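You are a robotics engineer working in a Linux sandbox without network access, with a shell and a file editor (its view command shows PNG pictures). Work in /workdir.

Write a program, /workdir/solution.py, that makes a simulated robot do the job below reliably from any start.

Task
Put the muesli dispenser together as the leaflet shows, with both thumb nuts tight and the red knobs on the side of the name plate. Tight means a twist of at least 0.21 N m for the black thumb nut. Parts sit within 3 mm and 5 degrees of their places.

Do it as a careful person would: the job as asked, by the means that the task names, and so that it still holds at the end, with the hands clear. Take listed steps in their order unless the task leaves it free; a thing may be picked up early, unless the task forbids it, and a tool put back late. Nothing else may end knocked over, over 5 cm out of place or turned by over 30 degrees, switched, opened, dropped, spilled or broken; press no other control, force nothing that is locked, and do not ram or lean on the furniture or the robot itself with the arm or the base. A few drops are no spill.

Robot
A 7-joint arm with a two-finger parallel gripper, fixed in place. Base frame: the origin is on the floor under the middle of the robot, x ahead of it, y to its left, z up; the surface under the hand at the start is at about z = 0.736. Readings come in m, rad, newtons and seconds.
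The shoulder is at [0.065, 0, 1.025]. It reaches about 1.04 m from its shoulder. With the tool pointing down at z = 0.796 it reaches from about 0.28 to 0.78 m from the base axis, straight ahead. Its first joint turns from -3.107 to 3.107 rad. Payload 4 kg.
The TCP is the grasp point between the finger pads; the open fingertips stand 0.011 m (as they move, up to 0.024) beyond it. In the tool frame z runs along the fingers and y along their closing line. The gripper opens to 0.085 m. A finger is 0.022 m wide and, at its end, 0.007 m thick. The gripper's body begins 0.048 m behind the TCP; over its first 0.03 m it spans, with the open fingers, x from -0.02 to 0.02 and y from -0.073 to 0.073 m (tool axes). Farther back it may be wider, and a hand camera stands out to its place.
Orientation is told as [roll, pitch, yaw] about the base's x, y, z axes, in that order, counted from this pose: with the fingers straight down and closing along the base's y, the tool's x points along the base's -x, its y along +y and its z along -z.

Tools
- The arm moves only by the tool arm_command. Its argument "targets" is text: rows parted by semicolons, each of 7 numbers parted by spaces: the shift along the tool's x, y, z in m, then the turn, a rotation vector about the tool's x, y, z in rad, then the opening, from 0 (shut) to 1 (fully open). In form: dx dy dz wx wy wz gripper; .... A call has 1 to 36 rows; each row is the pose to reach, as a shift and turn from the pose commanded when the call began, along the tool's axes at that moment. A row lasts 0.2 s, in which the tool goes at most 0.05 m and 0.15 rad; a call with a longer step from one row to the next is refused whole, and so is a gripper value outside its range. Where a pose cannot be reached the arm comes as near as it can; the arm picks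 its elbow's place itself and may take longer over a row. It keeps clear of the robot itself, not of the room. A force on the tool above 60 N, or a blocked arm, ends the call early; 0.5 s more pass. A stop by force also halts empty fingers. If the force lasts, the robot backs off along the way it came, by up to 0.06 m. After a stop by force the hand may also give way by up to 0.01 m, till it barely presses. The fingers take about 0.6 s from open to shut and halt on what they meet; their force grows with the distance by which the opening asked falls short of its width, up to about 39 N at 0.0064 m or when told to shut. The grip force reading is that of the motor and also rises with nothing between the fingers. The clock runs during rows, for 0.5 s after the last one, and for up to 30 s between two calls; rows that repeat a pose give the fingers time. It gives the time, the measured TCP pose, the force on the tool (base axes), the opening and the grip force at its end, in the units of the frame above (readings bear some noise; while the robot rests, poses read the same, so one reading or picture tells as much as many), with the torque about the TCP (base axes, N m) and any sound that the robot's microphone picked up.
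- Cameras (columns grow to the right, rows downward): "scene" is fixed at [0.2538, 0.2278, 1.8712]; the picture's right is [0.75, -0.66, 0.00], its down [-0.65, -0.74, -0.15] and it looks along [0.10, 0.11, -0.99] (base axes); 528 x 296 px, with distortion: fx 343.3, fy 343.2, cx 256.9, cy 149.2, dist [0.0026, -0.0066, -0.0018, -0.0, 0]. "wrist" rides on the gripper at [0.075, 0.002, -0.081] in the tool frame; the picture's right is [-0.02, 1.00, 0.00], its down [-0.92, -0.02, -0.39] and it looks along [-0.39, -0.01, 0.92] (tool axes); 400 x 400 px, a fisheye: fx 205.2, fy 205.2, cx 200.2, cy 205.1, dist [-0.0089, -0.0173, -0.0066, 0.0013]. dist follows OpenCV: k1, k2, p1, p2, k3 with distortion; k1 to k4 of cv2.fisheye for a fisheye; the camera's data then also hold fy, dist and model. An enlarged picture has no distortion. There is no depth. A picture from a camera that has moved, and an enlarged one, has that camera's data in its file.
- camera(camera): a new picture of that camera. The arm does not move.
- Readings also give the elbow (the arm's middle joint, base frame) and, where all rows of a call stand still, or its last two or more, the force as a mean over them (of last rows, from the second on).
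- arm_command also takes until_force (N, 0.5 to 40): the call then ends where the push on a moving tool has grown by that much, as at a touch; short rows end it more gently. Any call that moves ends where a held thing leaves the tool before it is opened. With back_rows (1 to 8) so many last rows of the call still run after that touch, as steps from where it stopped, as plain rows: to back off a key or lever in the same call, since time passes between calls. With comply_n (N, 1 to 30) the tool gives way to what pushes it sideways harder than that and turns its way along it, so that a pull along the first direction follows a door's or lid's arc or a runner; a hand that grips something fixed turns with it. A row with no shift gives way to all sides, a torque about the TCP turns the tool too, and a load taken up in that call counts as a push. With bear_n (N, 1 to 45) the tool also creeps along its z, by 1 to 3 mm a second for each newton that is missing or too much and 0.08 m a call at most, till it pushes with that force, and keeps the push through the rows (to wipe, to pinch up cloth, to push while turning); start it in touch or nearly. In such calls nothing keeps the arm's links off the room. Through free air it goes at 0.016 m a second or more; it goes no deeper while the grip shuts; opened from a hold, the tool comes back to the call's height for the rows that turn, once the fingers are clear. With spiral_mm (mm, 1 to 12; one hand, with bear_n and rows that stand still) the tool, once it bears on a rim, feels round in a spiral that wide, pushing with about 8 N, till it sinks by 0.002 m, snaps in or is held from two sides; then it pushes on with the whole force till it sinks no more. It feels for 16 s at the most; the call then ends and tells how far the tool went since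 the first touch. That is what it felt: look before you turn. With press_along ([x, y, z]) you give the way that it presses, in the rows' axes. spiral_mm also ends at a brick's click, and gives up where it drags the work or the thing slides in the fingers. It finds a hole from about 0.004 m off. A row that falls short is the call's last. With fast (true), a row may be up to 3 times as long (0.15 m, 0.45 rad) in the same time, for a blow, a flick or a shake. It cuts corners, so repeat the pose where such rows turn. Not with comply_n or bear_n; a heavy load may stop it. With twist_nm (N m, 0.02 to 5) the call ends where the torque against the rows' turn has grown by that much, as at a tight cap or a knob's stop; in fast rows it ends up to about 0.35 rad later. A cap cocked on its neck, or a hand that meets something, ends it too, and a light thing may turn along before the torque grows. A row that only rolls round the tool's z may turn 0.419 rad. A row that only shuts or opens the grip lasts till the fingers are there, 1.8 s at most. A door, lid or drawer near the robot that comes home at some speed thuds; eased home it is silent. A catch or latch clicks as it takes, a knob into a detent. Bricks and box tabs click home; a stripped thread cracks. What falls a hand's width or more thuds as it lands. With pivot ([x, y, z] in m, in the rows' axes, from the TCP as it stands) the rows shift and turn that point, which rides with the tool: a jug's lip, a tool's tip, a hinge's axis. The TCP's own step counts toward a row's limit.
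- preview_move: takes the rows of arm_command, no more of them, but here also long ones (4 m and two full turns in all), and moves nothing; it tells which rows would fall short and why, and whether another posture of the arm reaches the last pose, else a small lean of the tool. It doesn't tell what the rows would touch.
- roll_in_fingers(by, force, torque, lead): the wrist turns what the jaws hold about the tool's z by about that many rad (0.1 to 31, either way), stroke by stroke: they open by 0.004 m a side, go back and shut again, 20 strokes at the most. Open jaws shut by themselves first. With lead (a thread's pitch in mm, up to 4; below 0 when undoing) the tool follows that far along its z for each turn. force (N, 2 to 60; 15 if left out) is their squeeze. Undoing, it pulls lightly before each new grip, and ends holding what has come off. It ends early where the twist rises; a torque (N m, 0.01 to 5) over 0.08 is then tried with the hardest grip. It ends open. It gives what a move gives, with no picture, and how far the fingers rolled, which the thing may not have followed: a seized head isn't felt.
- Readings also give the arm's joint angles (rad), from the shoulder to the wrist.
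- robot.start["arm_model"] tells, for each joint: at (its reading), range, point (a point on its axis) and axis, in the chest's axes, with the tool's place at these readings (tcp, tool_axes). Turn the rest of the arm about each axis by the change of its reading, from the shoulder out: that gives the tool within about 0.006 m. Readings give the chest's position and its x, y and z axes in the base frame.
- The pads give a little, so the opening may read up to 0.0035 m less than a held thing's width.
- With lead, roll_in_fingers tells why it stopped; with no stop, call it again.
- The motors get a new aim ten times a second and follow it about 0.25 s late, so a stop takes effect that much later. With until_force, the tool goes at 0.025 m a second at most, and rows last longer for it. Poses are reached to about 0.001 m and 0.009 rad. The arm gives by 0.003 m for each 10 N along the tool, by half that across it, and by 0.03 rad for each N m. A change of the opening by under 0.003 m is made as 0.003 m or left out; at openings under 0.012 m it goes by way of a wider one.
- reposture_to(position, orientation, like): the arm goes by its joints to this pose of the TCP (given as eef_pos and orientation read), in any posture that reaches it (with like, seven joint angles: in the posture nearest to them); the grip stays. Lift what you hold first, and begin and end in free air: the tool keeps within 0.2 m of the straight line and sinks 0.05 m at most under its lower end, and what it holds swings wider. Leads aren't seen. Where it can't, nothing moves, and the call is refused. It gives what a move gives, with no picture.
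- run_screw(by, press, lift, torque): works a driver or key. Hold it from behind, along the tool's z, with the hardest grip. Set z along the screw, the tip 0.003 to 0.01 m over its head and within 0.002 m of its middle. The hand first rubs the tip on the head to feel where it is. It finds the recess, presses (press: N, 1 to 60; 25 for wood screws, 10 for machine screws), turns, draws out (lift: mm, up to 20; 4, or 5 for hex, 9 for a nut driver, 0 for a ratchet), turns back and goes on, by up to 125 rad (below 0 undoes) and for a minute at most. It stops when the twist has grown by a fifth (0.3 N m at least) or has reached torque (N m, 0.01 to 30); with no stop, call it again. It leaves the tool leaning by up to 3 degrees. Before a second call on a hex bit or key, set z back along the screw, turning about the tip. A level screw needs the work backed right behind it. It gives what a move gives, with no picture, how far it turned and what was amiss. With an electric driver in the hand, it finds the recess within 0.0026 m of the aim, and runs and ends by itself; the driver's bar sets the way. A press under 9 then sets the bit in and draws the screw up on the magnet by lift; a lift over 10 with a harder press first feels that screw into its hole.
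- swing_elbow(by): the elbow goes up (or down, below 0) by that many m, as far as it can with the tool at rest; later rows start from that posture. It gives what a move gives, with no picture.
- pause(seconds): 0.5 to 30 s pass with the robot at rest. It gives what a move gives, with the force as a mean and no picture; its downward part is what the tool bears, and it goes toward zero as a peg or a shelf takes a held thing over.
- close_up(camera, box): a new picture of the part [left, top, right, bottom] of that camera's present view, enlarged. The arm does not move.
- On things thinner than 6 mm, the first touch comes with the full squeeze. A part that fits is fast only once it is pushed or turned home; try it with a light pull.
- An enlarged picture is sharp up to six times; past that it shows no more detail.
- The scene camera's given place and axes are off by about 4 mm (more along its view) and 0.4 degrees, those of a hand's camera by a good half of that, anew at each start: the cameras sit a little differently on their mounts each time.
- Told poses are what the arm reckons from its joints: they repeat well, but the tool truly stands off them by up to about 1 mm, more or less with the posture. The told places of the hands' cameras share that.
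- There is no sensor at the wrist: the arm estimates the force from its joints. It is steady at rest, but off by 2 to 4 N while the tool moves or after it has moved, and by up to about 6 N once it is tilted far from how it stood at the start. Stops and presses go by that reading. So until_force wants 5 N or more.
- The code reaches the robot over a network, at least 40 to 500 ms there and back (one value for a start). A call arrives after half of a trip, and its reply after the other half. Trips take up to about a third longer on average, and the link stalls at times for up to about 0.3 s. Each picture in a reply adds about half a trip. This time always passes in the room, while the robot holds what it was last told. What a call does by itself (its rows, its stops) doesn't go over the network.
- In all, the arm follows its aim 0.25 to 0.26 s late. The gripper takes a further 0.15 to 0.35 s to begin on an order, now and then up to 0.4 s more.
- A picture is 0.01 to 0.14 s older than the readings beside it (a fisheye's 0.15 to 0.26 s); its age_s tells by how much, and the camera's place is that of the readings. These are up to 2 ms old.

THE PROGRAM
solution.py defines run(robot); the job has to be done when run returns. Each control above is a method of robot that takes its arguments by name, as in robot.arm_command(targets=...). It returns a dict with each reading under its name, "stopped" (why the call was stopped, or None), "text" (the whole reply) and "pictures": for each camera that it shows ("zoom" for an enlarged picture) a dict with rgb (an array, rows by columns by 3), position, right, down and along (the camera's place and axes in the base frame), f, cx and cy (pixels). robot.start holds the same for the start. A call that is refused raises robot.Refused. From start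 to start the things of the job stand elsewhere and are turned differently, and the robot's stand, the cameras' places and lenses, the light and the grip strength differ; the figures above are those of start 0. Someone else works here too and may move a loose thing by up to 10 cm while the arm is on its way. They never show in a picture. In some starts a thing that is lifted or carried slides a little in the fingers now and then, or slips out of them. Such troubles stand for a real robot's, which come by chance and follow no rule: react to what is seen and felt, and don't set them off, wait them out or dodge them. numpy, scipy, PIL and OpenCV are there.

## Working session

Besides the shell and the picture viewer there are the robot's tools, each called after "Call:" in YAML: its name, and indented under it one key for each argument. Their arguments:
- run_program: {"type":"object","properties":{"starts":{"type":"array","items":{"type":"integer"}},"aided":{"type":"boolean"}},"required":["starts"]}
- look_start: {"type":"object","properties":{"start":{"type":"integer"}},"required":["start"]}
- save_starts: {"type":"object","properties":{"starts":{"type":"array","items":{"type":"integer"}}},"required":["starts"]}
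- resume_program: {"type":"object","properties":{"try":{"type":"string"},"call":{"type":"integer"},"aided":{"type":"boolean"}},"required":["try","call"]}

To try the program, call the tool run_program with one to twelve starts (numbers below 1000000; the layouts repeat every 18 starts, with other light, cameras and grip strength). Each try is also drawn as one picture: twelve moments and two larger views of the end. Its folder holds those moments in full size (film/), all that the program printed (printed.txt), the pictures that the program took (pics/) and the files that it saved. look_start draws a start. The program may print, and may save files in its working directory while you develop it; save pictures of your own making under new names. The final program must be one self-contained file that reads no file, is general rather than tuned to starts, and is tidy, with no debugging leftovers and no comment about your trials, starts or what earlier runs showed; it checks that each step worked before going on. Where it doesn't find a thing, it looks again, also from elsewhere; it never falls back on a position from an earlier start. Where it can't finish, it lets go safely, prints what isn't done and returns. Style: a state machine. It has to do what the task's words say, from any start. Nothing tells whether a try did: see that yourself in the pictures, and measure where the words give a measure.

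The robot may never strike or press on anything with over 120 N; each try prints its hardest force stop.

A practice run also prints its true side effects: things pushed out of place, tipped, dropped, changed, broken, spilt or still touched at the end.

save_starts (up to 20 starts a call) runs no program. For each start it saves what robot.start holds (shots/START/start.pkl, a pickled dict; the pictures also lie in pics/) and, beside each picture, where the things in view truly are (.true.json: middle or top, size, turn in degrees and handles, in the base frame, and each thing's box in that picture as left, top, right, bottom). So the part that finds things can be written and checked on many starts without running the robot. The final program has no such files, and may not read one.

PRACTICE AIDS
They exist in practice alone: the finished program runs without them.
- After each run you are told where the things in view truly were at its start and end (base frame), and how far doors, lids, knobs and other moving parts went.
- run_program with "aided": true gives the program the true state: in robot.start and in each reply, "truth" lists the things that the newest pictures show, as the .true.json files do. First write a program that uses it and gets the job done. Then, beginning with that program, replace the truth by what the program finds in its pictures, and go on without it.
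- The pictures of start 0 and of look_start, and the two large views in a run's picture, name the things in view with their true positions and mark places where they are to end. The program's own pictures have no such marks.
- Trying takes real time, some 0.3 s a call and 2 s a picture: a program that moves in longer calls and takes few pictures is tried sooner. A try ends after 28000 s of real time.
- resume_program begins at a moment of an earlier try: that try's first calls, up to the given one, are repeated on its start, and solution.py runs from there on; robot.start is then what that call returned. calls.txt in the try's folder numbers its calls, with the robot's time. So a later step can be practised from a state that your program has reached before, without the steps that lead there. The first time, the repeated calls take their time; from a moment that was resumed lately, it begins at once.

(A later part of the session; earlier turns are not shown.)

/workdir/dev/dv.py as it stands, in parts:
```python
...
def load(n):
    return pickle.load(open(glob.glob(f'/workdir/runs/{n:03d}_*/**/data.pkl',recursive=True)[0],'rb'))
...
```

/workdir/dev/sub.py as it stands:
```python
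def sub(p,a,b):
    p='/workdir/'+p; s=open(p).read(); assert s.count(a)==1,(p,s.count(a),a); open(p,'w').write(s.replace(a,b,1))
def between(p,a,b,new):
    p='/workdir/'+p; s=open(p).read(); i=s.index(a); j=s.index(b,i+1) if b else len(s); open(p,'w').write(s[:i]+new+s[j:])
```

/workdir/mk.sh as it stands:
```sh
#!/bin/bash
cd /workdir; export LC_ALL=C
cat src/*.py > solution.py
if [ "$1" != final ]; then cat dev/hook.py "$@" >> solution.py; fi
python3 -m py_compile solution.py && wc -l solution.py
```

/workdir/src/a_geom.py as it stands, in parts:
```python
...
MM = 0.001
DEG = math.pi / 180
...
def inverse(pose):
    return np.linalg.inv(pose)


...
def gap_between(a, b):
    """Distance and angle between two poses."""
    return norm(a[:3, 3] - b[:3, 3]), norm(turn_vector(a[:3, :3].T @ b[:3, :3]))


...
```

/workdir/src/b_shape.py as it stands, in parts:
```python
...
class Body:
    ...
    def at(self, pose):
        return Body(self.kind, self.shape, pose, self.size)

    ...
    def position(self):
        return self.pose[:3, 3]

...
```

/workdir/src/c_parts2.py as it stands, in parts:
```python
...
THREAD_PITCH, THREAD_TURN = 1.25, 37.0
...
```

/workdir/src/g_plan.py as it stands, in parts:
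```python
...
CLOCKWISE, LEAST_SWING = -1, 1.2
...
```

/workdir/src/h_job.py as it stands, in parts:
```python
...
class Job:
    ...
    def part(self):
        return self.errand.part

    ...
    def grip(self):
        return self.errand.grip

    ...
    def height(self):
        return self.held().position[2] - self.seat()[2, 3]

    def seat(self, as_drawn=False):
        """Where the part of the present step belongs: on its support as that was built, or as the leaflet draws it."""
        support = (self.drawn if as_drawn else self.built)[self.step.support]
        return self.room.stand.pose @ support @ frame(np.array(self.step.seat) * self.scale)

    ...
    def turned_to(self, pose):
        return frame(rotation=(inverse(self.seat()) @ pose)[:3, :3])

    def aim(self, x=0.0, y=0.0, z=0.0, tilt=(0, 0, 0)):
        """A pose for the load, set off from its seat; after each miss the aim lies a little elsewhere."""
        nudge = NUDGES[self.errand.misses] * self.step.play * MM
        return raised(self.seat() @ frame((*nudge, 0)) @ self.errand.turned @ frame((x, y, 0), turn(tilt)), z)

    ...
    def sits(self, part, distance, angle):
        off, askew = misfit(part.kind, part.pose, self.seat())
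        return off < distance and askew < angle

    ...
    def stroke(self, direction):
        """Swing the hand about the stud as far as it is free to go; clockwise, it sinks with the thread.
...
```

```bash
cd /workdir && sed -n 400,731p src/h_job.py
```

```text
            arm.raise_elbow()

    def unfold(self):
        arm = self.arm
        if arm.joints[1] < 0 or abs(arm.joints[2]) > 0.6:
            self.straighten(self.middle_bearing())
        arm.line(within_reach(raised(arm.pose, max(self.room.table + 0.39 - arm.pose[2, 3], 0))), speed=0.2)
        return self.survey

    def survey(self):
        self.views, self.surveyed = self.views[:3] if self.focus is not None else [], True
        middle = self.middle_bearing() + (0, 7, -7)[self.attempts % 3] * DEG
        for radius, lean, bearings, outwards in ((0.6, 15, (55, 33, 11, -11, -33, -55), (0.04, 0.26)),
                                                 (0.35, 0, (-51, -17, 17, 51), (-0.02,))):
            for bearing in bearings:
                self.travel(self.lookout(middle + bearing * DEG, radius, lean=lean * DEG))
                self.views += filter(None, map(self.look_down, outwards))
        return self.review if self.grips else self.find_base

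    def find_base(self):
        room, chart = self.room, self.charts()[0]
        self.arm.lenses["wrist"].ground = np.median([np.median(view.image[::8, ::8], (0, 1)) for view in self.views], 0)
        places = chart.places(Body("base", SHAPES["base"], frame(), 0.96), 3)
        room.stand = best_body(places, self.views, [], (*ON_TABLE[:2], 0.01, 0, 0, 0.1, 0.04))
        if not room.stand:
            raise Trouble("the base is not in sight")
        facing = self.middle_bearing() - math.pi / 2 + np.arange(-45, 45, 1.2) * DEG
        places = [place for size in np.arange(0.83, 1.04, 0.025) for place in
                  chart.places(Body("leaflet", SHAPES["leaflet"], frame(), size), 1, yaws=facing)]
        room.leaflet = best_body(places, self.views, [room.stand], (*ON_TABLE[:6], 0.02))
        return self.calibrate

    def calibrate(self):
        room, views = self.room, []
        bearing, radius = bearing_of(room.stand.position)
        for spin, height, lean, inward in ((2.4, 0.27, 0, 0), (1.3, 0.22, 0.3, 0.1), (0, 0.36, 0.1, 0),
                                           (-1.3, 0.22, 0, 0.03), (-2.4, 0.26, 0.4, 0.1)):
            self.travel(self.lookout(bearing, min(radius - inward, 0.58), height, lean, spin))
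            views += self.views_of(room.stand)
        calibrate(self.arm.lenses["wrist"], [room.stand], views + nearest_views(self.views, room.stand, 4), [])
        if min(share_seen(room.stand, [view], []) for view in views) < 0.45:
            self.arm.lenses["wrist"].error = np.eye(4)
            raise Trouble("the base is not where it was")
        room.table, self.anchor = room.stand.position[2], room.stand.pose
        if room.leaflet:
            leaflet = room.leaflet.at(raised(room.leaflet.pose, room.table - room.leaflet.position[2]))
            room.leaflet = best_body([(1, leaflet)], self.views, [room.stand], (*ON_TABLE[:6], 0.02)) or leaflet
        self.grips = {kind: grips_for(kind, room.stand.size) for kind in KINDS}
        return self.find_parts

    def look_about(self):
        self.views, self.surveyed = [], False
        bearing, radius = bearing_of(self.focus)
        for aside, inward in ((-0.11, 0.12), (0, 0), (0.11, 0.12)):
            self.travel(self.lookout(bearing + aside / radius, np.clip(radius - inward, 0.33, 0.62)))
            self.views += filter(None, [self.arm.look(self.focus * (1, 1, 0) + UP * self.room.table, 0.23)])
        return self.review

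    def review(self):
        """Forget the parts that are no longer where they were, and follow the stand if it was moved."""
        room = self.room
        for body in [room.stand] + room.loose:
            others = room.bodies(but=body)
            fit = Fit(body, nearest_views(self.views, body, 3), others, body.pose, SEATED, 3 * MM, 2 * MM)
            if fit.count > 30 and fit.share < 0.45:
                if body is room.stand:
                    room.stand = best_body(self.charts()[0].places(resting(body), 3), self.views, others, ON_TABLE) or body
                    self.anchor = room.stand.pose
                else:
                    room.loose.remove(body)
        return self.find_parts

    def find_parts(self):
        charts = self.charts()
        for kind in ("deck", "pan", "grate", "hopper", "lid", "chute", "wheel", "nut"):
            self.find(kind, charts)
        self.room.note_top()
        if self.missing() and not self.surveyed:
            return self.survey
        if self.step.kind in self.missing() or self.missing() and not self.attempts:
            raise Trouble("not in sight: " + ", ".join(self.missing()), self.seat()[:3, 3] if self.attempts % 2 else None)
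        self.focus = None
        return self.choose

    # ---- states: taking a part

    def choose(self):
        self.errand, self.views = None, []
        if not self.steps:
            return self.finish
        if self.arm.twisted:
            self.straighten(bearing_of(self.arm.pose[:3, 3])[0])
        if self.focus is not None:
            return self.look_about
        if self.step.kind in self.missing():
            return self.survey
        if self.step.kind != "nut" and self.sits(self.wanted()[0], 6 * MM, 8 * DEG):
            return self.inspect
        return self.plan

    def plan(self):
        self.attempts += 1
        if self.attempts > MOST_ATTEMPTS:
            return self.finish
        parts = self.wanted()
        strays = [part for part in parts if not self.room.rests(part)]
        # Each time the hand has twice been kept from the part, the next best errand is tried.
        errands = itertools.islice(filter(None, self.errands(strays[:1] or parts)), 1 + self.balked // 2)
        self.errand = [None, *errands][-1]
        if not self.errand:
            raise self.doubt((strays or parts)[0], f"there is no way to take the {self.step.name}")
        return self.approach

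    def approach(self):
        room, part, views = self.room, self.part, []
        for height in (OVERVIEW, APPROACH):
            self.travel(within_reach(self.grip.drawn_off(part.pose @ self.grip.pose, height)))
            if height == OVERVIEW:
                self.arm.grip(self.grip.gape)
            fresh = self.views_of(part)
            views += fresh
            found = self.fit_part(part, views).body
            if share_seen(found, fresh, room.bodies(but=part)) < 0.45:
                raise self.doubt(part, f"the {part.kind} is not where it was")
            turned, part.pose = gap_between(found.pose, part.pose)[1], found.pose
            if self.on_stud(part):
                part.pose = upright(part.position, yaw_of(part.pose))
            if turned > 40 * DEG or not room.admits(part.pose @ self.grip.pose, self.grip.gape, part):
                return self.plan
        return self.grasp

    def grasp(self):
        arm, tool = self.arm, self.part.pose @ self.grip.pose
        self.touch(tool, 0.025, force=10)
        if gap_between(arm.pose, tool)[0] > 4 * MM:
            raise Trouble("something is in the fingers' way")
        arm.grip(0)
        if not self.holds():
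            raise Trouble("the fingers missed")
        self.room.loose.remove(self.part)
        self.gripped = frame((inverse(arm.pose) @ tool)[:3, 3] * (1, 0, 1)) @ inverse(self.grip.shut.pose)
        self.load, self.balked = self.part.at(self.gripped), 0
        return self.tighten if self.on_stud(self.part) else self.lift

    def lift(self):
        above = raised(self.arm.pose, APPROACH)
        if self.room.rests(self.part):
            self.move(above, speed=0.08)
        elif self.touch(above, 0.025, force=15):
            raise Trouble("the part is caught")
        self.fit_load(self.views_of(self.held()))
        return self.bring if self.errand.spot is None else self.set_down

    def set_down(self):
        spot = self.errand.spot
        self.travel(within_reach(self.tool_for(raised(spot, 0.03))))
        self.fit_load(self.views_of(self.held()))
        if not self.touch(self.tool_for(raised(spot, 4 * MM)), 0.025):
            self.touch(self.tool_for(raised(spot, -1 * MM)), 0.006)
        self.let_go(spot)
        return self.choose

    # ---- states: fitting a part

    def bring(self):
        self.travel(within_reach(self.tool_for(self.aim(z=self.entry + HOVER))))
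        return self.align

    def align(self):
        arm = self.arm
        for attempt in range(6):
            low = self.measure() < self.entry + 4 * MM
            miss = np.linalg.norm((self.held().corners() - self.load.at(self.aim()).corners())[:, :2], axis=1).max()
            if not self.room.admits(self.tool_for(self.aim(z=self.short + 1 * MM)), self.grip.width):
                raise Trouble("the part has slid too far in the fingers")
            if low and miss < (0.4 * self.step.play + 0.25 * attempt) * MM:
                break
            # The arm makes no very short moves, so each correction goes by way of a pose higher up.
            above, goal = (self.tool_for(self.aim(z=self.entry + more)) for more in (8 * MM, 0))
            self.expect(arm.follow(paced([arm.pose, above], 0.2) + paced([above, goal], 0.15) + [goal]), goal)
        return self.start_thread if self.step.kind == "nut" else self.insert

    def insert(self):
        for x, y, z, *tilt in CORNER_FIRST if self.step.kind == "pan" else ((0, 0, self.step.short + 3, 0, 0),):
            met = self.touch(self.tool_for(self.aim(x * MM, y * MM, z * self.scale, np.array([*tilt, 0]) * DEG)), 0.015)
        if not met or self.height() < self.short + 5 * MM:
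            # The play is used to make up for the drift of the parts below.
            back = -np.clip(self.drift(self.seat()), -0.8 * MM, 0.8 * MM)
            self.touch(self.tool_for(shifted(self.aim(z=self.short - 0.7 * MM), back)), 0.006)
        # A part that sticks again and again deep in its guide is let go; the check after that decides.
        leeway = max(self.short + 1 * MM, 2.7 * MM, min(self.errand.misses, 3) * self.entry / 14)
        return self.release if self.measure() < leeway else self.retry

    def retry(self):
        self.move(raised(self.arm.pose, max(self.entry - self.height(), 4 * MM)), speed=0.04)
        if self.errand.misses + 1 == len(NUDGES):
            raise Trouble("the part does not go home")
        self.errand.misses += 1
        return self.align

    def stroke(self, direction):
        """Swing the hand about the stud as far as it is free to go; clockwise, it sinks with the thread.

        Gives the angle, and whether the twist on the way rose to that of a tight nut.
        """
        arm, errand, aims = self.arm, self.errand, []
        lead, watch = (self.lead, {"twist_nm": TIGHT}) if direction == CLOCKWISE else (0, {})
        for angle in np.arange(0, 3.3, 0.1):
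            aim = self.aim(z=max(errand.height - lead * angle, 0), tilt=UP * direction * angle)
            if aims and not self.room.lets_swing(self.tool_for(aim), direction, self.grip.gape, self.room.bodies()):
                break
            aims.append(aim)
        tools = [self.tool_for(aim) for aim in aims]
        stopped = arm.follow(paced([arm.pose] + tools, 1.0), touching=True, **watch)
        resisted = bool(stopped) and ("twist" in stopped or "torque" in stopped)
        if resisted:
            reached = np.argmin([gap_between(arm.pose, tool)[1] for tool in tools])
            stopped = arm.follow(paced([arm.pose] + tools[reached + 1:-1] + tools[-1:], 1.0), touching=True)
        self.expect(stopped, tools[-1])
        errand.turned, errand.height = self.turned_to(aims[-1]), aims[-1][2, 3] - self.seat()[2, 3]
        return 0.1 * (len(aims) - 1), resisted

    def start_thread(self):
        """Press the nut on the stud, turn it, and try with a light pull whether the thread has taken."""
        errand, turned = self.errand, self.errand.turned
        self.touch(self.tool_for(self.aim(z=self.entry - 8 * MM)), 0.005, force=6)
        errand.height = self.height()
        self.stroke(CLOCKWISE)
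        self.move(self.tool_for(self.aim(z=errand.height + 1 * MM)), speed=0.005, touching=True)
        self.touch(self.tool_for(self.aim(z=errand.height + 6 * MM)), 0.004, force=6)
        if self.height() > errand.height + 3.5 * MM:
            errand.turned = turned
            return self.retry
        self.move(self.tool_for(self.aim(z=errand.height + 0.5 * MM)), speed=0.005, touching=True)
        self.let_go(raised(self.seat() @ errand.turned, errand.height))
        return self.plan

    def tighten(self):
        """Run the nut down its whole thread, and on till it resists in two strokes in a row."""
        arm, errand, turned, resisted = self.arm, self.errand, 0.0, []
        errand.turned, errand.height = self.turned_to(self.part.pose), max(self.height(), 0)
        self.load = self.load.at(inverse(arm.pose) @ self.aim(z=errand.height))
        for _ in range(80):
            angle, hard = self.stroke(CLOCKWISE)
            turned, resisted = turned + angle, resisted + [hard]
            if turned > THREAD_TURN and all(resisted[-2:]) or turned > 1.5 * THREAD_TURN:
                break
            arm.grip(self.grip.gape)
            self.stroke(-CLOCKWISE)
            arm.grip(0)
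            if not self.holds():
                raise Trouble("the nut left its stud")
        if not any(resisted[-4:]):
            print(f"The fingers slip on the {self.step.name} before the twist reads {TIGHT} N m.")
        self.let_go(self.aim())
        return self.check

    def release(self):
        self.let_go(self.held().pose)
        return self.check

    def seen_home(self):
        part = self.wanted()[0]
        self.views += self.views_of(part)
        fit = self.fit_seated(part, self.views)
        if fit.share < 0.3:
            raise Trouble(f"the {self.step.name} is not seen in its place", part.centre)
        centred = norm(self.drift(part.pose)) < (2.3 + 0.2 * self.attempts) * MM
        return centred and self.sits(part, (1.5 if part.kind == "nut" else 2.6) * MM, 4 * DEG)

    def check(self):
        """A glossy part shows too little from one side."""
        return self.accept if self.seen_home() and not self.part.shape.glossy else self.inspect

    def inspect(self):
        """Look at the seat from a little way off."""
        part = self.wanted()[0]
        bearing, radius = bearing_of(part.centre)
        top = part.corners()[:, 2].max() - self.room.table
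        self.travel(self.lookout(bearing, radius - 0.15, top + 0.06, 25 * DEG))
        return self.accept if self.seen_home() else self.plan

    def accept(self):
        room, part = self.room, self.wanted()[0]
        local, drawn = inverse(room.stand.pose) @ np.array([part.pose, self.seat(as_drawn=True)])
        self.built[self.step.name] = upright((*local[:2, 3], drawn[2, 3]), wrap(yaw_of(local), math.pi))
        self.drawn[self.step.name] = drawn
        room.loose.remove(part)
        room.stand = room.stand.joined(part)
        self.steps.pop(0)
        self.attempts, self.balked, self.mirages = 0, 0, []
        return self.choose

    # ---- states: when something went wrong, and the end

    def recover(self):
        arm = self.arm
        if self.errand:
            self.grip.cost += 0.1
            self.balked += self.part in self.room.loose and not self.on_stud(self.part)
        if self.load and self.holds() and self.errand.spot is None:
            self.errand.spot = self.spot_for_load()
            if not self.touch(within_reach(raised(arm.pose, APPROACH)), 0.025, force=12):
                if arm.twisted:
                    self.straighten(bearing_of(arm.pose[:3, 3])[0])
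                return self.set_down
        if self.errand and self.focus is None:
            self.focus = (self.held() if self.load else self.part).centre
        self.empty_hand()
        self.errand = None
        if arm.twisted:
            self.straighten(bearing_of(arm.pose[:3, 3])[0])
        return self.survey if self.focus is None else self.look_about

    def empty_hand(self):
        """Lower what is held till it rests, open the fingers and draw them up."""
        arm = self.arm
        if self.load and self.holds():
            arm.line(raised(arm.pose, self.room.table - self.held().bottom), speed=0.025, until_force=8)
        self.load = None
        if arm.asked == 0:
            arm.grip(max(self.grip.gape, arm.opening + 0.012))
        clear = self.grip.drawn_off(arm.pose, APPROACH) if self.errand else raised(arm.pose, 0.02)
        arm.line(within_reach(clear), speed=0.025, until_force=15)

    def finish(self):
        self.empty_hand()
        self.travel(self.lookout(self.middle_bearing() + 0.9, 0.46, 0.45))


def run(robot):
    Job(robot).run()
```

```bash
cd /workdir && cat src/f_arm.py && sed -n 60,157p src/c_parts2.py
```

```text
# ----------------------------------------------------------------------- arm

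SHOULDER = np.array([0.06, 0.0, 1.025])
UPPER_ARM, FOREARM, HAND_LENGTH = 0.4208, 0.3143, 0.3095
STRETCH = 0.727
ROW_SHIFT, ROW_TURN, ROW_TIME, MOST_ROWS = 0.046, 0.138, 0.2, 36


def bearing_of(point):
    """Bearing and distance of a point from the first joint's axis."""
    offset = point - SHOULDER
    return math.atan2(offset[1], offset[0]), norm(offset[:2])


def polar_of(pose):
    """A tool pose as bearing, radius, height, lean (two numbers) and spin, about the first joint."""
    bearing, radius = bearing_of(pose[:3, 3])
    axes = turn(-UP * bearing) @ pose[:3, :3]
    lean = shortest_turn(-UP, axes[:, 2])
    axes = turn(-lean) @ axes
    return np.array([bearing, radius, pose[2, 3], lean[0], lean[1], math.atan2(axes[1, 0], axes[0, 0])])


def pose_of(polar):
    bearing, radius, height, lean_x, lean_y, spin = polar
    position = (SHOULDER[0] + radius * math.cos(bearing), radius * math.sin(bearing), height)
    return frame(position, turn(UP * bearing) @ turn([lean_x, lean_y, 0]) @ turn(UP * spin) @ np.diag([1.0, -1, -1]))


def wrist_of(pose):
    return pose[:3, 3] - HAND_LENGTH * pose[:3, 2]


def joints_for(pose):
    """The joint angles for a tool pose with the elbow on top, or None out of reach."""
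    wrist = wrist_of(pose) - SHOULDER
    span = norm(wrist)
    if not 0.26 < span < STRETCH:
        return None
    bend = math.acos((span ** 2 - UPPER_ARM ** 2 - FOREARM ** 2) / (2 * UPPER_ARM * FOREARM))
    rise = math.acos(wrist[2] / span) - math.asin(FOREARM * math.sin(bend) / span)
    bearing = math.atan2(wrist[1], wrist[0])
    hand = (turn(UP * bearing) @ turn([0, rise + bend, 0])).T @ pose[:3, :3] @ np.diag([-1.0, -1, 1])
    flip = 1 if hand[0, 2] > -0.1 * abs(hand[1, 2]) else -1
    return np.array([bearing, rise, 0.0, bend, -math.atan2(flip * hand[1, 2], flip * hand[0, 2]),
                     flip * math.acos(np.clip(hand[2, 2], -1, 1)), -math.atan2(flip * hand[2, 1], -flip * hand[2, 0])])


def strain(pose):
    """A cost that grows toward the ends of the joints' ranges and for a straight wrist; infinite beyond the ends."""
    joints = joints_for(pose)
    if joints is None or joints[1] < 0.05 or abs(joints[5]) >= 2.0 or abs(joints[6]) > 2.85:
        return math.inf
    if abs(polar_of(pose)[5] - joints[6]) > 1.7:
        return math.inf
    straight = np.clip(0.5 - joints[5], 0, 0.4) * (1 + abs(joints[4]))
    return max(0, 0.6 - joints[3]) + max(0, abs(joints[6]) - 2.4) + 2 * max(0, joints[5] - 1.85) + straight


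def within_reach(pose):
    """The pose, drawn in or out and leaned as far as it takes to reach it with the upper arm ahead."""
    polar = polar_of(pose)
    for _ in range(150):
        joints = joints_for(pose_of(polar))
        if joints is None:
            polar[1] -= math.copysign(0.003, norm(wrist_of(pose_of(polar)) - SHOULDER) - 0.5)
        elif joints[5] >= 2.0:
            polar[4] -= 0.01
        elif joints[1] < 0.05:
            polar[1] += 0.003
        else:
            break
    return pose_of(polar)


def arm_spheres(pose):
    """Points along the upper arm and the forearm."""
    joints = joints_for(pose)
    wrist = wrist_of(pose)
    if joints is None:
        return np.linspace(SHOULDER, wrist, 16)
    elbow = SHOULDER + UPPER_ARM * turn(UP * joints[0]) @ turn([0, joints[1], 0]) @ UP
    return np.vstack([np.linspace(SHOULDER, elbow, 8)[3:], np.linspace(elbow, wrist, 9)])


def paced(path, pace):
    """One pose a row along a finely given path, at that share of top speed, eased at both ends."""
    gaps = [gap_between(a, b) for a, b in zip(path, path[1:])]
    clock = np.cumsum([0] + [max(shift / ROW_SHIFT, angle / ROW_TURN, 1e-9) for shift, angle in gaps]) / pace
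    count = math.ceil(clock[-1]) + (2 if clock[-1] * pace > 0.2 else 0)
    speeds = np.minimum(np.minimum(np.arange(count), np.arange(count)[::-1]) + 1, 3)
    poses = []
    for moment in np.cumsum(speeds) / speeds.sum() * clock[-1]:
        k = int(np.clip(np.searchsorted(clock, moment), 1, len(path) - 1))
        poses.append(blend(path[k - 1], path[k], (moment - clock[k - 1]) / (clock[k] - clock[k - 1])))
    return poses


class Arm:
    """Moves the tool to poses in the base frame, and takes pictures."""

    def __init__(self, robot):
        self.robot = robot
        self.note(robot.pause(seconds=0.5))
        self.asked, self.blocked = 1.0, False
        self.lenses = {name: Lens(name, robot.camera(camera=name)["pictures"][name]) for name in ("wrist", "scene")}
        self.mount = inverse(self.pose) @ told_pose(self.lenses["wrist"].data)
        self.mount_readings = 1

    def note(self, reply):
        axes = Rotation.from_euler("xyz", reply["orientation"]).as_matrix() @ np.diag([-1.0, 1, -1])
        self.pose, self.give = frame(reply["eef_pos"], axes), np.eye(4)
        self.opening = reply["gripper_width"]
        self.joints = np.array(reply["joint angles"])
        self.torque = np.array(reply["torque"])
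        return reply["stopped"]

    @property
    def hand(self):
        return hand_at(self.pose, self.opening)

    @property
    def twisted(self):
        """Whether the arm is far from the posture that the plans count on."""
        _, rise, upper_roll, _, fore_roll, wrist, _ = self.joints
        return self.blocked or rise < -0.1 or not -1.2 < upper_roll < 0.9 or abs(fore_roll) > 1.8 and wrist < 0

    @property
    def eye(self):
        """The wrist camera's pose in the tool's frame."""
        return self.mount @ self.lenses["wrist"].error

    def follow(self, poses, touching=False, **options):
        """Run the poses as rows. Gives why the arm stopped early, or None.

        Rows count from the pose last ordered, from which a tool that touches something may stand off.
        """
        while poses:
            rows, ordered = [np.zeros(6)], self.pose @ self.give
            for step in inverse(ordered) @ np.array(poses[:MOST_ROWS]):
                row = np.concatenate([step[:3, 3], turn_vector(step[:3, :3])])
                if norm(row[:3] - rows[-1][:3]) > 1.06 * ROW_SHIFT or norm(row[3:] - rows[-1][3:]) > 1.06 * ROW_TURN:
                    break
                rows.append(row)
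            if len(rows) == 1:
                poses = paced([ordered, poses[0]], 0.5) + poses[1:]
                continue
            last, poses = poses[len(rows) - 2], poses[len(rows) - 1:]
            stopped = self.send(rows[1:], last if touching else None, **options)
            if stopped:
                return stopped
            distance, angle = gap_between(self.pose, last)
            if distance > 12 * MM or angle > 4 * DEG:
                self.blocked = True
                return "the arm fell short"
        return None

    def send(self, rows, ordered, **options):
        targets = "; ".join(" ".join(f"{value:.5f}" for value in (*row, self.asked)) for row in rows)
        stopped = self.note(self.robot.arm_command(targets=targets, **options))
        if ordered is not None and not stopped and gap_between(self.pose, ordered)[0] < 0.01:
            self.give = inverse(self.pose) @ ordered
        return stopped

    def line(self, goal, speed=0.12, rest=1, **options):
        return self.follow(paced([self.pose, goal], speed * ROW_TIME / ROW_SHIFT) + [goal] * rest, **options)

    def reposture(self, goal):
        """Go to the pose by the joints, ending with the elbow on top."""
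        angles = Rotation.from_matrix(goal[:3, :3] @ np.diag([-1.0, 1, -1])).as_euler("xyz")
        try:
            self.note(self.robot.reposture_to(position=goal[:3, 3].tolist(), orientation=angles.tolist(),
                                              like=joints_for(goal).tolist()))
        except self.robot.Refused:
            return False
        self.blocked = False
        return True

    def raise_elbow(self):
        if abs(self.joints[2]) > 0.8 and self.joints[5] > 0.4:
            self.note(self.robot.swing_elbow(by=0.3))

    def grip(self, opening):
        self.asked = float(np.clip(opening / FULL_OPENING, 0, 1))
        self.send([np.zeros(6)] * 3, self.pose @ self.give)

    def look(self, point, radius, camera="wrist"):
        """An enlarged picture of a ball about the point, or None if the camera can't show it."""
        lens = self.lenses[camera]
        eye = self.pose @ self.eye if camera == "wrist" else told_pose(lens.data) @ lens.error
        local = carry(inverse(eye), point)
        if local[2] < 0.45 * norm(local):
            return None
        try:
            picture = self.robot.close_up(camera=camera, box=lens.box(local, radius))["pictures"]["zoom"]
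        except self.robot.Refused:
            return None
        if camera == "wrist":
            # The camera's axes are told more finely than the tool's, so they give the tool's pose.
            self.mount_readings += 1
            if self.mount_readings < 16:
                self.mount = blend(self.mount, inverse(self.pose) @ told_pose(picture), 1 / self.mount_readings)
            self.pose = told_pose(picture) @ inverse(self.mount)
        return View(picture, lens, self.hand)

ROLLED = tuple((0, angle, 0) for angle in (60, -60, 90, 30, -30))
KINDS = {
    "base": Kind(1, ((0, 0, 30, 150),)),
    "leaflet": Kind(1, ()),
    "pan": Kind(2, ((0, 0, 0, 130), (90, 0, 0, 75), (-90, 0, 0, 75)), (
        Site((0, 53.6, 12), Y, 2.6, 6.2, leans(40)),
        Site((108.5, 0, 12), X, 2.6, 6.2, leans(40), 1.0)), most_tilt=65, plain=0.45),
    "grate": Kind(2, ((0, 0, 0, 130), (85, 0, 5, 70), (-85, 0, 5, 70)), (
        Site((TAB_X, 0, 24), X, 3, 10, leans(50, 5), margin=6),),
        most_tilt=65, lookalikes=tuple((0, 0, 0, x, 0, 0) for x in (-14, -9, -5, 5, 9, 14)), sags=True),
    "deck": Kind(2, ((0, 0, 0, 120), (POST_X - 5, 0, -10, 40), (5 - POST_X, 0, -10, 40)), (
        Site((0, 0, 6), X, 68.4, 4.3, leans(20)),
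        Site((0, 0, 6), Y, 75.6, 4.3, leans(30), 0.6)), most_tilt=65, plain=0.35),
    "nut": Kind(12, ((0, 0, 0, 80), (0, 0, 4, 30)), (
        Site((0, 0, 10.5), X, NUT_FLATS, 8, leans(45, 5), margin=7),
        Site((0, 0, 10.5), X, NUT_FLATS, 8, leans(55, 11), 0.4, margin=3.5),
        Site((0, 0, 10.5), turn(UP * 15 * DEG) @ X, NUT_FLATS + 0.6, 8, leans(55, 11), 0.7, margin=3.5),
        Site((0, 0, 10.5), X, NUT_FLATS, 3.3, leans(45, 15), 0.2, UP),
        Site((0, 0, NUT_TOP / 2), UP, NUT_TOP, 8, leans(45, 15), 1.0, Y),
        *all_round((0, 0, 10.5), X, NUT_FLATS, 7, (-90, 90), 0.2)), ((90, 0, 0), (180, 0, 0)), spins=True,
        lookalikes=((0, 0, 10), (0, 0, -10), (180, 0, 0)), plain=0.45, glares=True),
    "chute": Kind(2, ((0, 0, 20, 110), (0, 0, 50, 60)), (
        Site((0, 0, 78), X, 58, 12, leans(60)),
        Site((0, 0, 78), Y, 58, 12, leans(60), 0.4),
        *all_round((0, 0, 55), X, 58, 3, range(75, 300, 15), 0.2),
        *all_round((0, 0, 48), Y, 58, 3, range(75, 300, 15), 0.4),
        *(site for z in (42, 76) for axis in (X, Y) for site in all_round((0, 0, z), axis, 58, 0, range(40, 330, 14), 0.9)),
        *all_round((0, 0, 55), X, 58, 0, (90, 270), 2.5, margin=14, slants=(-24, -12, 12, 24)),
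        *all_round((0, 0, 45), Y, 58, 0, (90, 270), 2.5, margin=14, slants=(-24, -12, 12, 24)),
        Site((27, 0, 80), X, 3.9, 10, leans(45, 15), 1.2, margin=5)), ((90, 0, 0), (0, 90, 0), (180, 0, 0)),
        lookalikes=((0, 0, 90),), plain=0.3),
    "wheel": Kind(2, ((0, 0, 0, 110), (0, -10, 0, 60)), (
        Site((0, -55.5, 3), X, 8, 12, leans(50), far_side_cost=0.4),
        *all_round((0, 0, 0), Y, 44, -5.5, range(-90, 90, 15), 1.0),
        *(Site((0, 0, 0), roll @ X, (41, 37)[k % 2], (8, 14)[k % 2], leans(45, 15), 1.5, roll @ -UP)
          for k, roll in enumerate(turn(Y * angle * DEG) for angle in range(0, 180, 30)))), ROLLED,
        most_tilt=95, spins=True, axis=(0, 1, 0), lookalikes=ROLLED, plain=0.1),
    "hopper": Kind(24, ((0, 0, 0, 130), (0, 0, 105, 75), (0, 0, 5, 50)), (
        Site((0, 48.5, 123), Y, 3, 13, leans(30)),
        Site((0, 48.5, 128), Y, 3, 10, leans(50, 5), 0.3),
        *all_round((0, 0, 11), Y, 62, 9, (-135, -120, -105, -90, 90, 105, 120, 135), 1.0)),
        ((90, 0, 0), (62.4, 0, 0), (180, 0, 0)), spins=True, plain=0.7, sags=True),
    "lid": Kind(24, ((0, 0, -40, 130), (0, 0, 5, 62)), (
        Site((0, 0, 27), Y, 23.8, 9.5, leans(50, 5)),
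        Site((0, 38, 6), UP, 12.5, 8, leans(20), 1.5, -Y, margin=6, slants=(0, -25, 25))),
        ((149, 0, 0), (180, 0, 0), (28, 0, 0)), spins=True, plain=0.75),
}


def misfit(kind, pose, target):
    """Distance and angle between two poses of a part, leaving out turns that make no difference."""
    kind = KINDS[kind]
    if kind.spins:
        return gap_between(pose, target)[0], norm(shortest_turn(pose[:3, :3] @ kind.axis, target[:3, :3] @ kind.axis))
    return min((gap_between(like, target) for like in pose @ kind.likenesses()), key=lambda gap: gap[1])


@dataclass
class Step:
    """A part goes to the seat (mm) on a support. It enters that far above, with that much play.

    Where the fingers have no room at the seat, they let go that much short of it.
    """
    name: str
    kind: str
    support: str
    seat: tuple
    entry: float
    play: float
    short: float = 0.0


# The pan goes in corner first and slides up to the rails there: shifts in mm, tilts in degrees.
CORNER_FIRST = ((3, 3, 19, 3.1, -1.6), (3, 3, 10.2, 3.1, -1.6), (-1, -1, 10.2, 3.1, -1.6), (-1, -1, 4.5, 0, 0))
# The ways in which the pan can stay up on the rails: lift in mm, tilts in degrees.
ON_RAILS = ((3.4, 3.8, 0), (3.4, -3.8, 0), (3.4, 0, 1.9), (3.4, 0, -1.9), (7, 0, 0))
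# A wheel may go into its slots turned about its axle, where that helps the arm to reach.
WHEEL_TURNS = (0, 4, -4, 15, -15, 30, -30)
THREAD_PITCH, THREAD_TURN = 1.25, 37.0


def leaflet_steps():
    pair = (("left", -1), ("right", 1))
    steps = [Step("pan", "pan", "base", (0, 0, PAN_SEAT), 14, 2, 3.5),
             Step("grate", "grate", "pan", (0, 0, PAN_FLOOR), PAN_TOP - PAN_FLOOR, 2),
             Step("deck", "deck", "base", (0, 0, COLLAR_TOP), STUD_TOP - COLLAR_TOP, 1)]
    steps += [Step(f"{side} nut", "nut", "base", (x * POST_X, 0, COLLAR_TOP + DECK_TOP),
                   STUD_TOP - COLLAR_TOP - DECK_TOP, 1) for side, x in pair]
    steps += [Step(f"{side} chute", "chute", "deck", (x * WINDOW_X, 0, DECK_TOP - CHUTE_SHOULDER),
                   CHUTE_SHOULDER, 1.5) for side, x in pair]
    steps += [Step(f"{side} wheel", "wheel", f"{side} chute", (0, 0, CHUTE_AXLE),
                   CHUTE_TOP - CHUTE_AXLE + WHEEL_AXLE, 1.5) for side, _ in pair]
    steps += [Step(f"{side} hopper", "hopper", f"{side} chute", (0, 0, CHUTE_TOP - HOPPER_FLANGE),
                   HOPPER_FLANGE, 1.4) for side, _ in pair]
    steps += [Step(f"{side} lid", "lid", f"{side} hopper", (0, 0, HOPPER_TOP - LID_BRIM),
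                   LID_BRIM, 2) for side, _ in pair]
    return steps
```

```bash
cd /workdir && cat dev/nutq2.py | head -60 && python3 dev/nutq2.py 024 | cut -c1-220 | head -30
```

```text
import re,sys,glob,numpy as np
res=[]
for f in sorted(sum([glob.glob('/workdir/runs/%s_*/log.txt'%a) for a in sys.argv[1:]],[])):
    T=open(f).read()
    for blk in re.findall(r'== grasp[^=]*?\n([^=]*?)\n== tighten.*?\n(.*?)\n==',T,re.S):
        L=[l for l in ('\n'.join(blk)).split('\n') if ' arm_' in l]
        q=[float(re.search(r'q3567 \[(.*?)\]',l).group(1).split()[-1]) for l in L]
        w=[int(re.search(r' g(\d+)',l).group(1))>10 for l in L]
        cum=0; ev=[]
        for i in range(2,len(L)):
            if w[i] and w[i-1]:
                cum+=abs(q[i]-q[i-1])
                if 'arm_ 0.25 ' in L[i]: ev.append((cum,abs(q[i]-q[i-1])) if 'STOP' in L[i] else None)
        k=len(ev)
        while k and ev[k-1]: k-=1
        res.append('%s %.0f/%.0f(%s)'%(f.split('/')[-2][-3:],ev[k][0] if k<len(ev) else -1,cum,','.join('%.1f'%e[1] for e in ev[k:][-3:])))
print('  '.join(res))
203 28/33(0.4,0.2)  203 28/33(0.5,0.0)  210 34/39(1.0,0.0)  210 35/39(0.9,0.0)  211 34/39(0.4,0.0)  211 32/37(0.7,0.0)  212 33/36(2.1,0.0)  212 33/37(2.3,0.0)  213 33/36(2.0,0.1)  213 30/34(1.4,1.6)  214 33/38(0.5,0.3)  
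```

```bash
cd /workdir && cat > dev/e25.py <<'EOF'
from sub import *
H='src/h_job.py'
sub(H,'''        Gives the angle, and whether the twist on the way rose to that of a tight nut.
''','''        Gives the angle, and how much of it passed till the twist rose to that of a tight nut (infinite if it never did).
''')
sub(H,'''        resisted = bool(stopped) and ("twist" in stopped or "torque" in stopped)
        if resisted:
            reached = np.argmin([gap_between(arm.pose, tool)[1] for tool in tools])
''','''        reached = math.inf
        if stopped and ("twist" in stopped or "torque" in stopped):
            reached = np.argmin([gap_between(arm.pose, tool)[1] for tool in tools])
''')
sub(H,'''        return 0.1 * (len(aims) - 1), resisted
''','''        return 0.1 * (len(aims) - 1), 0.1 * reached
''')
between(H,'''        """Run the nut down its whole thread, and on till it resists in two strokes in a row."""''','''            arm.grip(self.grip.gape)
            self.stroke(-CLOCKWISE)''','''        """Run the nut down its whole thread, and on till it resists in three strokes in a row, in the last two at once.

        The twist reading is noisy, so one resisted stroke tells little.
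        """
        arm, errand, turned, easy = self.arm, self.errand, 0.0, []
        errand.turned, errand.height = self.turned_to(self.part.pose), max(self.height(), 0)
        self.load = self.load.at(inverse(arm.pose) @ self.aim(z=errand.height))
        for _ in range(100):
            angle, free = self.stroke(CLOCKWISE)
            turned, easy = turned + angle, easy + [free]
            if turned > THREAD_TURN and easy[-3] < math.inf and max(easy[-2:]) < 0.55 or turned > 1.7 * THREAD_TURN:
                break
''')
sub(H,'''        if not any(resisted[-4:]):
''','''        if min(easy[-4:]) == math.inf:
''')
sub(H,'''        return centred and self.sits(part, (1.5 if part.kind == "nut" else 2.6) * MM, 4 * DEG)
''','''        down = part.kind != "nut" or part.position[2] < self.seat()[2, 3] + 1.5 * MM
        return centred and down and self.sits(part, 2.6 * MM, 4 * DEG)
''')
sub('src/c_parts2.py','THREAD_PITCH, THREAD_TURN = 1.25, 37.0','THREAD_PITCH, THREAD_TURN = 1.25, 40.0')
sub('src/f_arm.py','''        self.torque = np.array(reply["torque"])
''','')
EOF
(cd dev && python3 e25.py) && grep -n "torque" src/*.py | head && ./mk.sh
```

```text
src/h_job.py:615:        if stopped and ("twist" in stopped or "torque" in stopped):
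2433 solution.py
```

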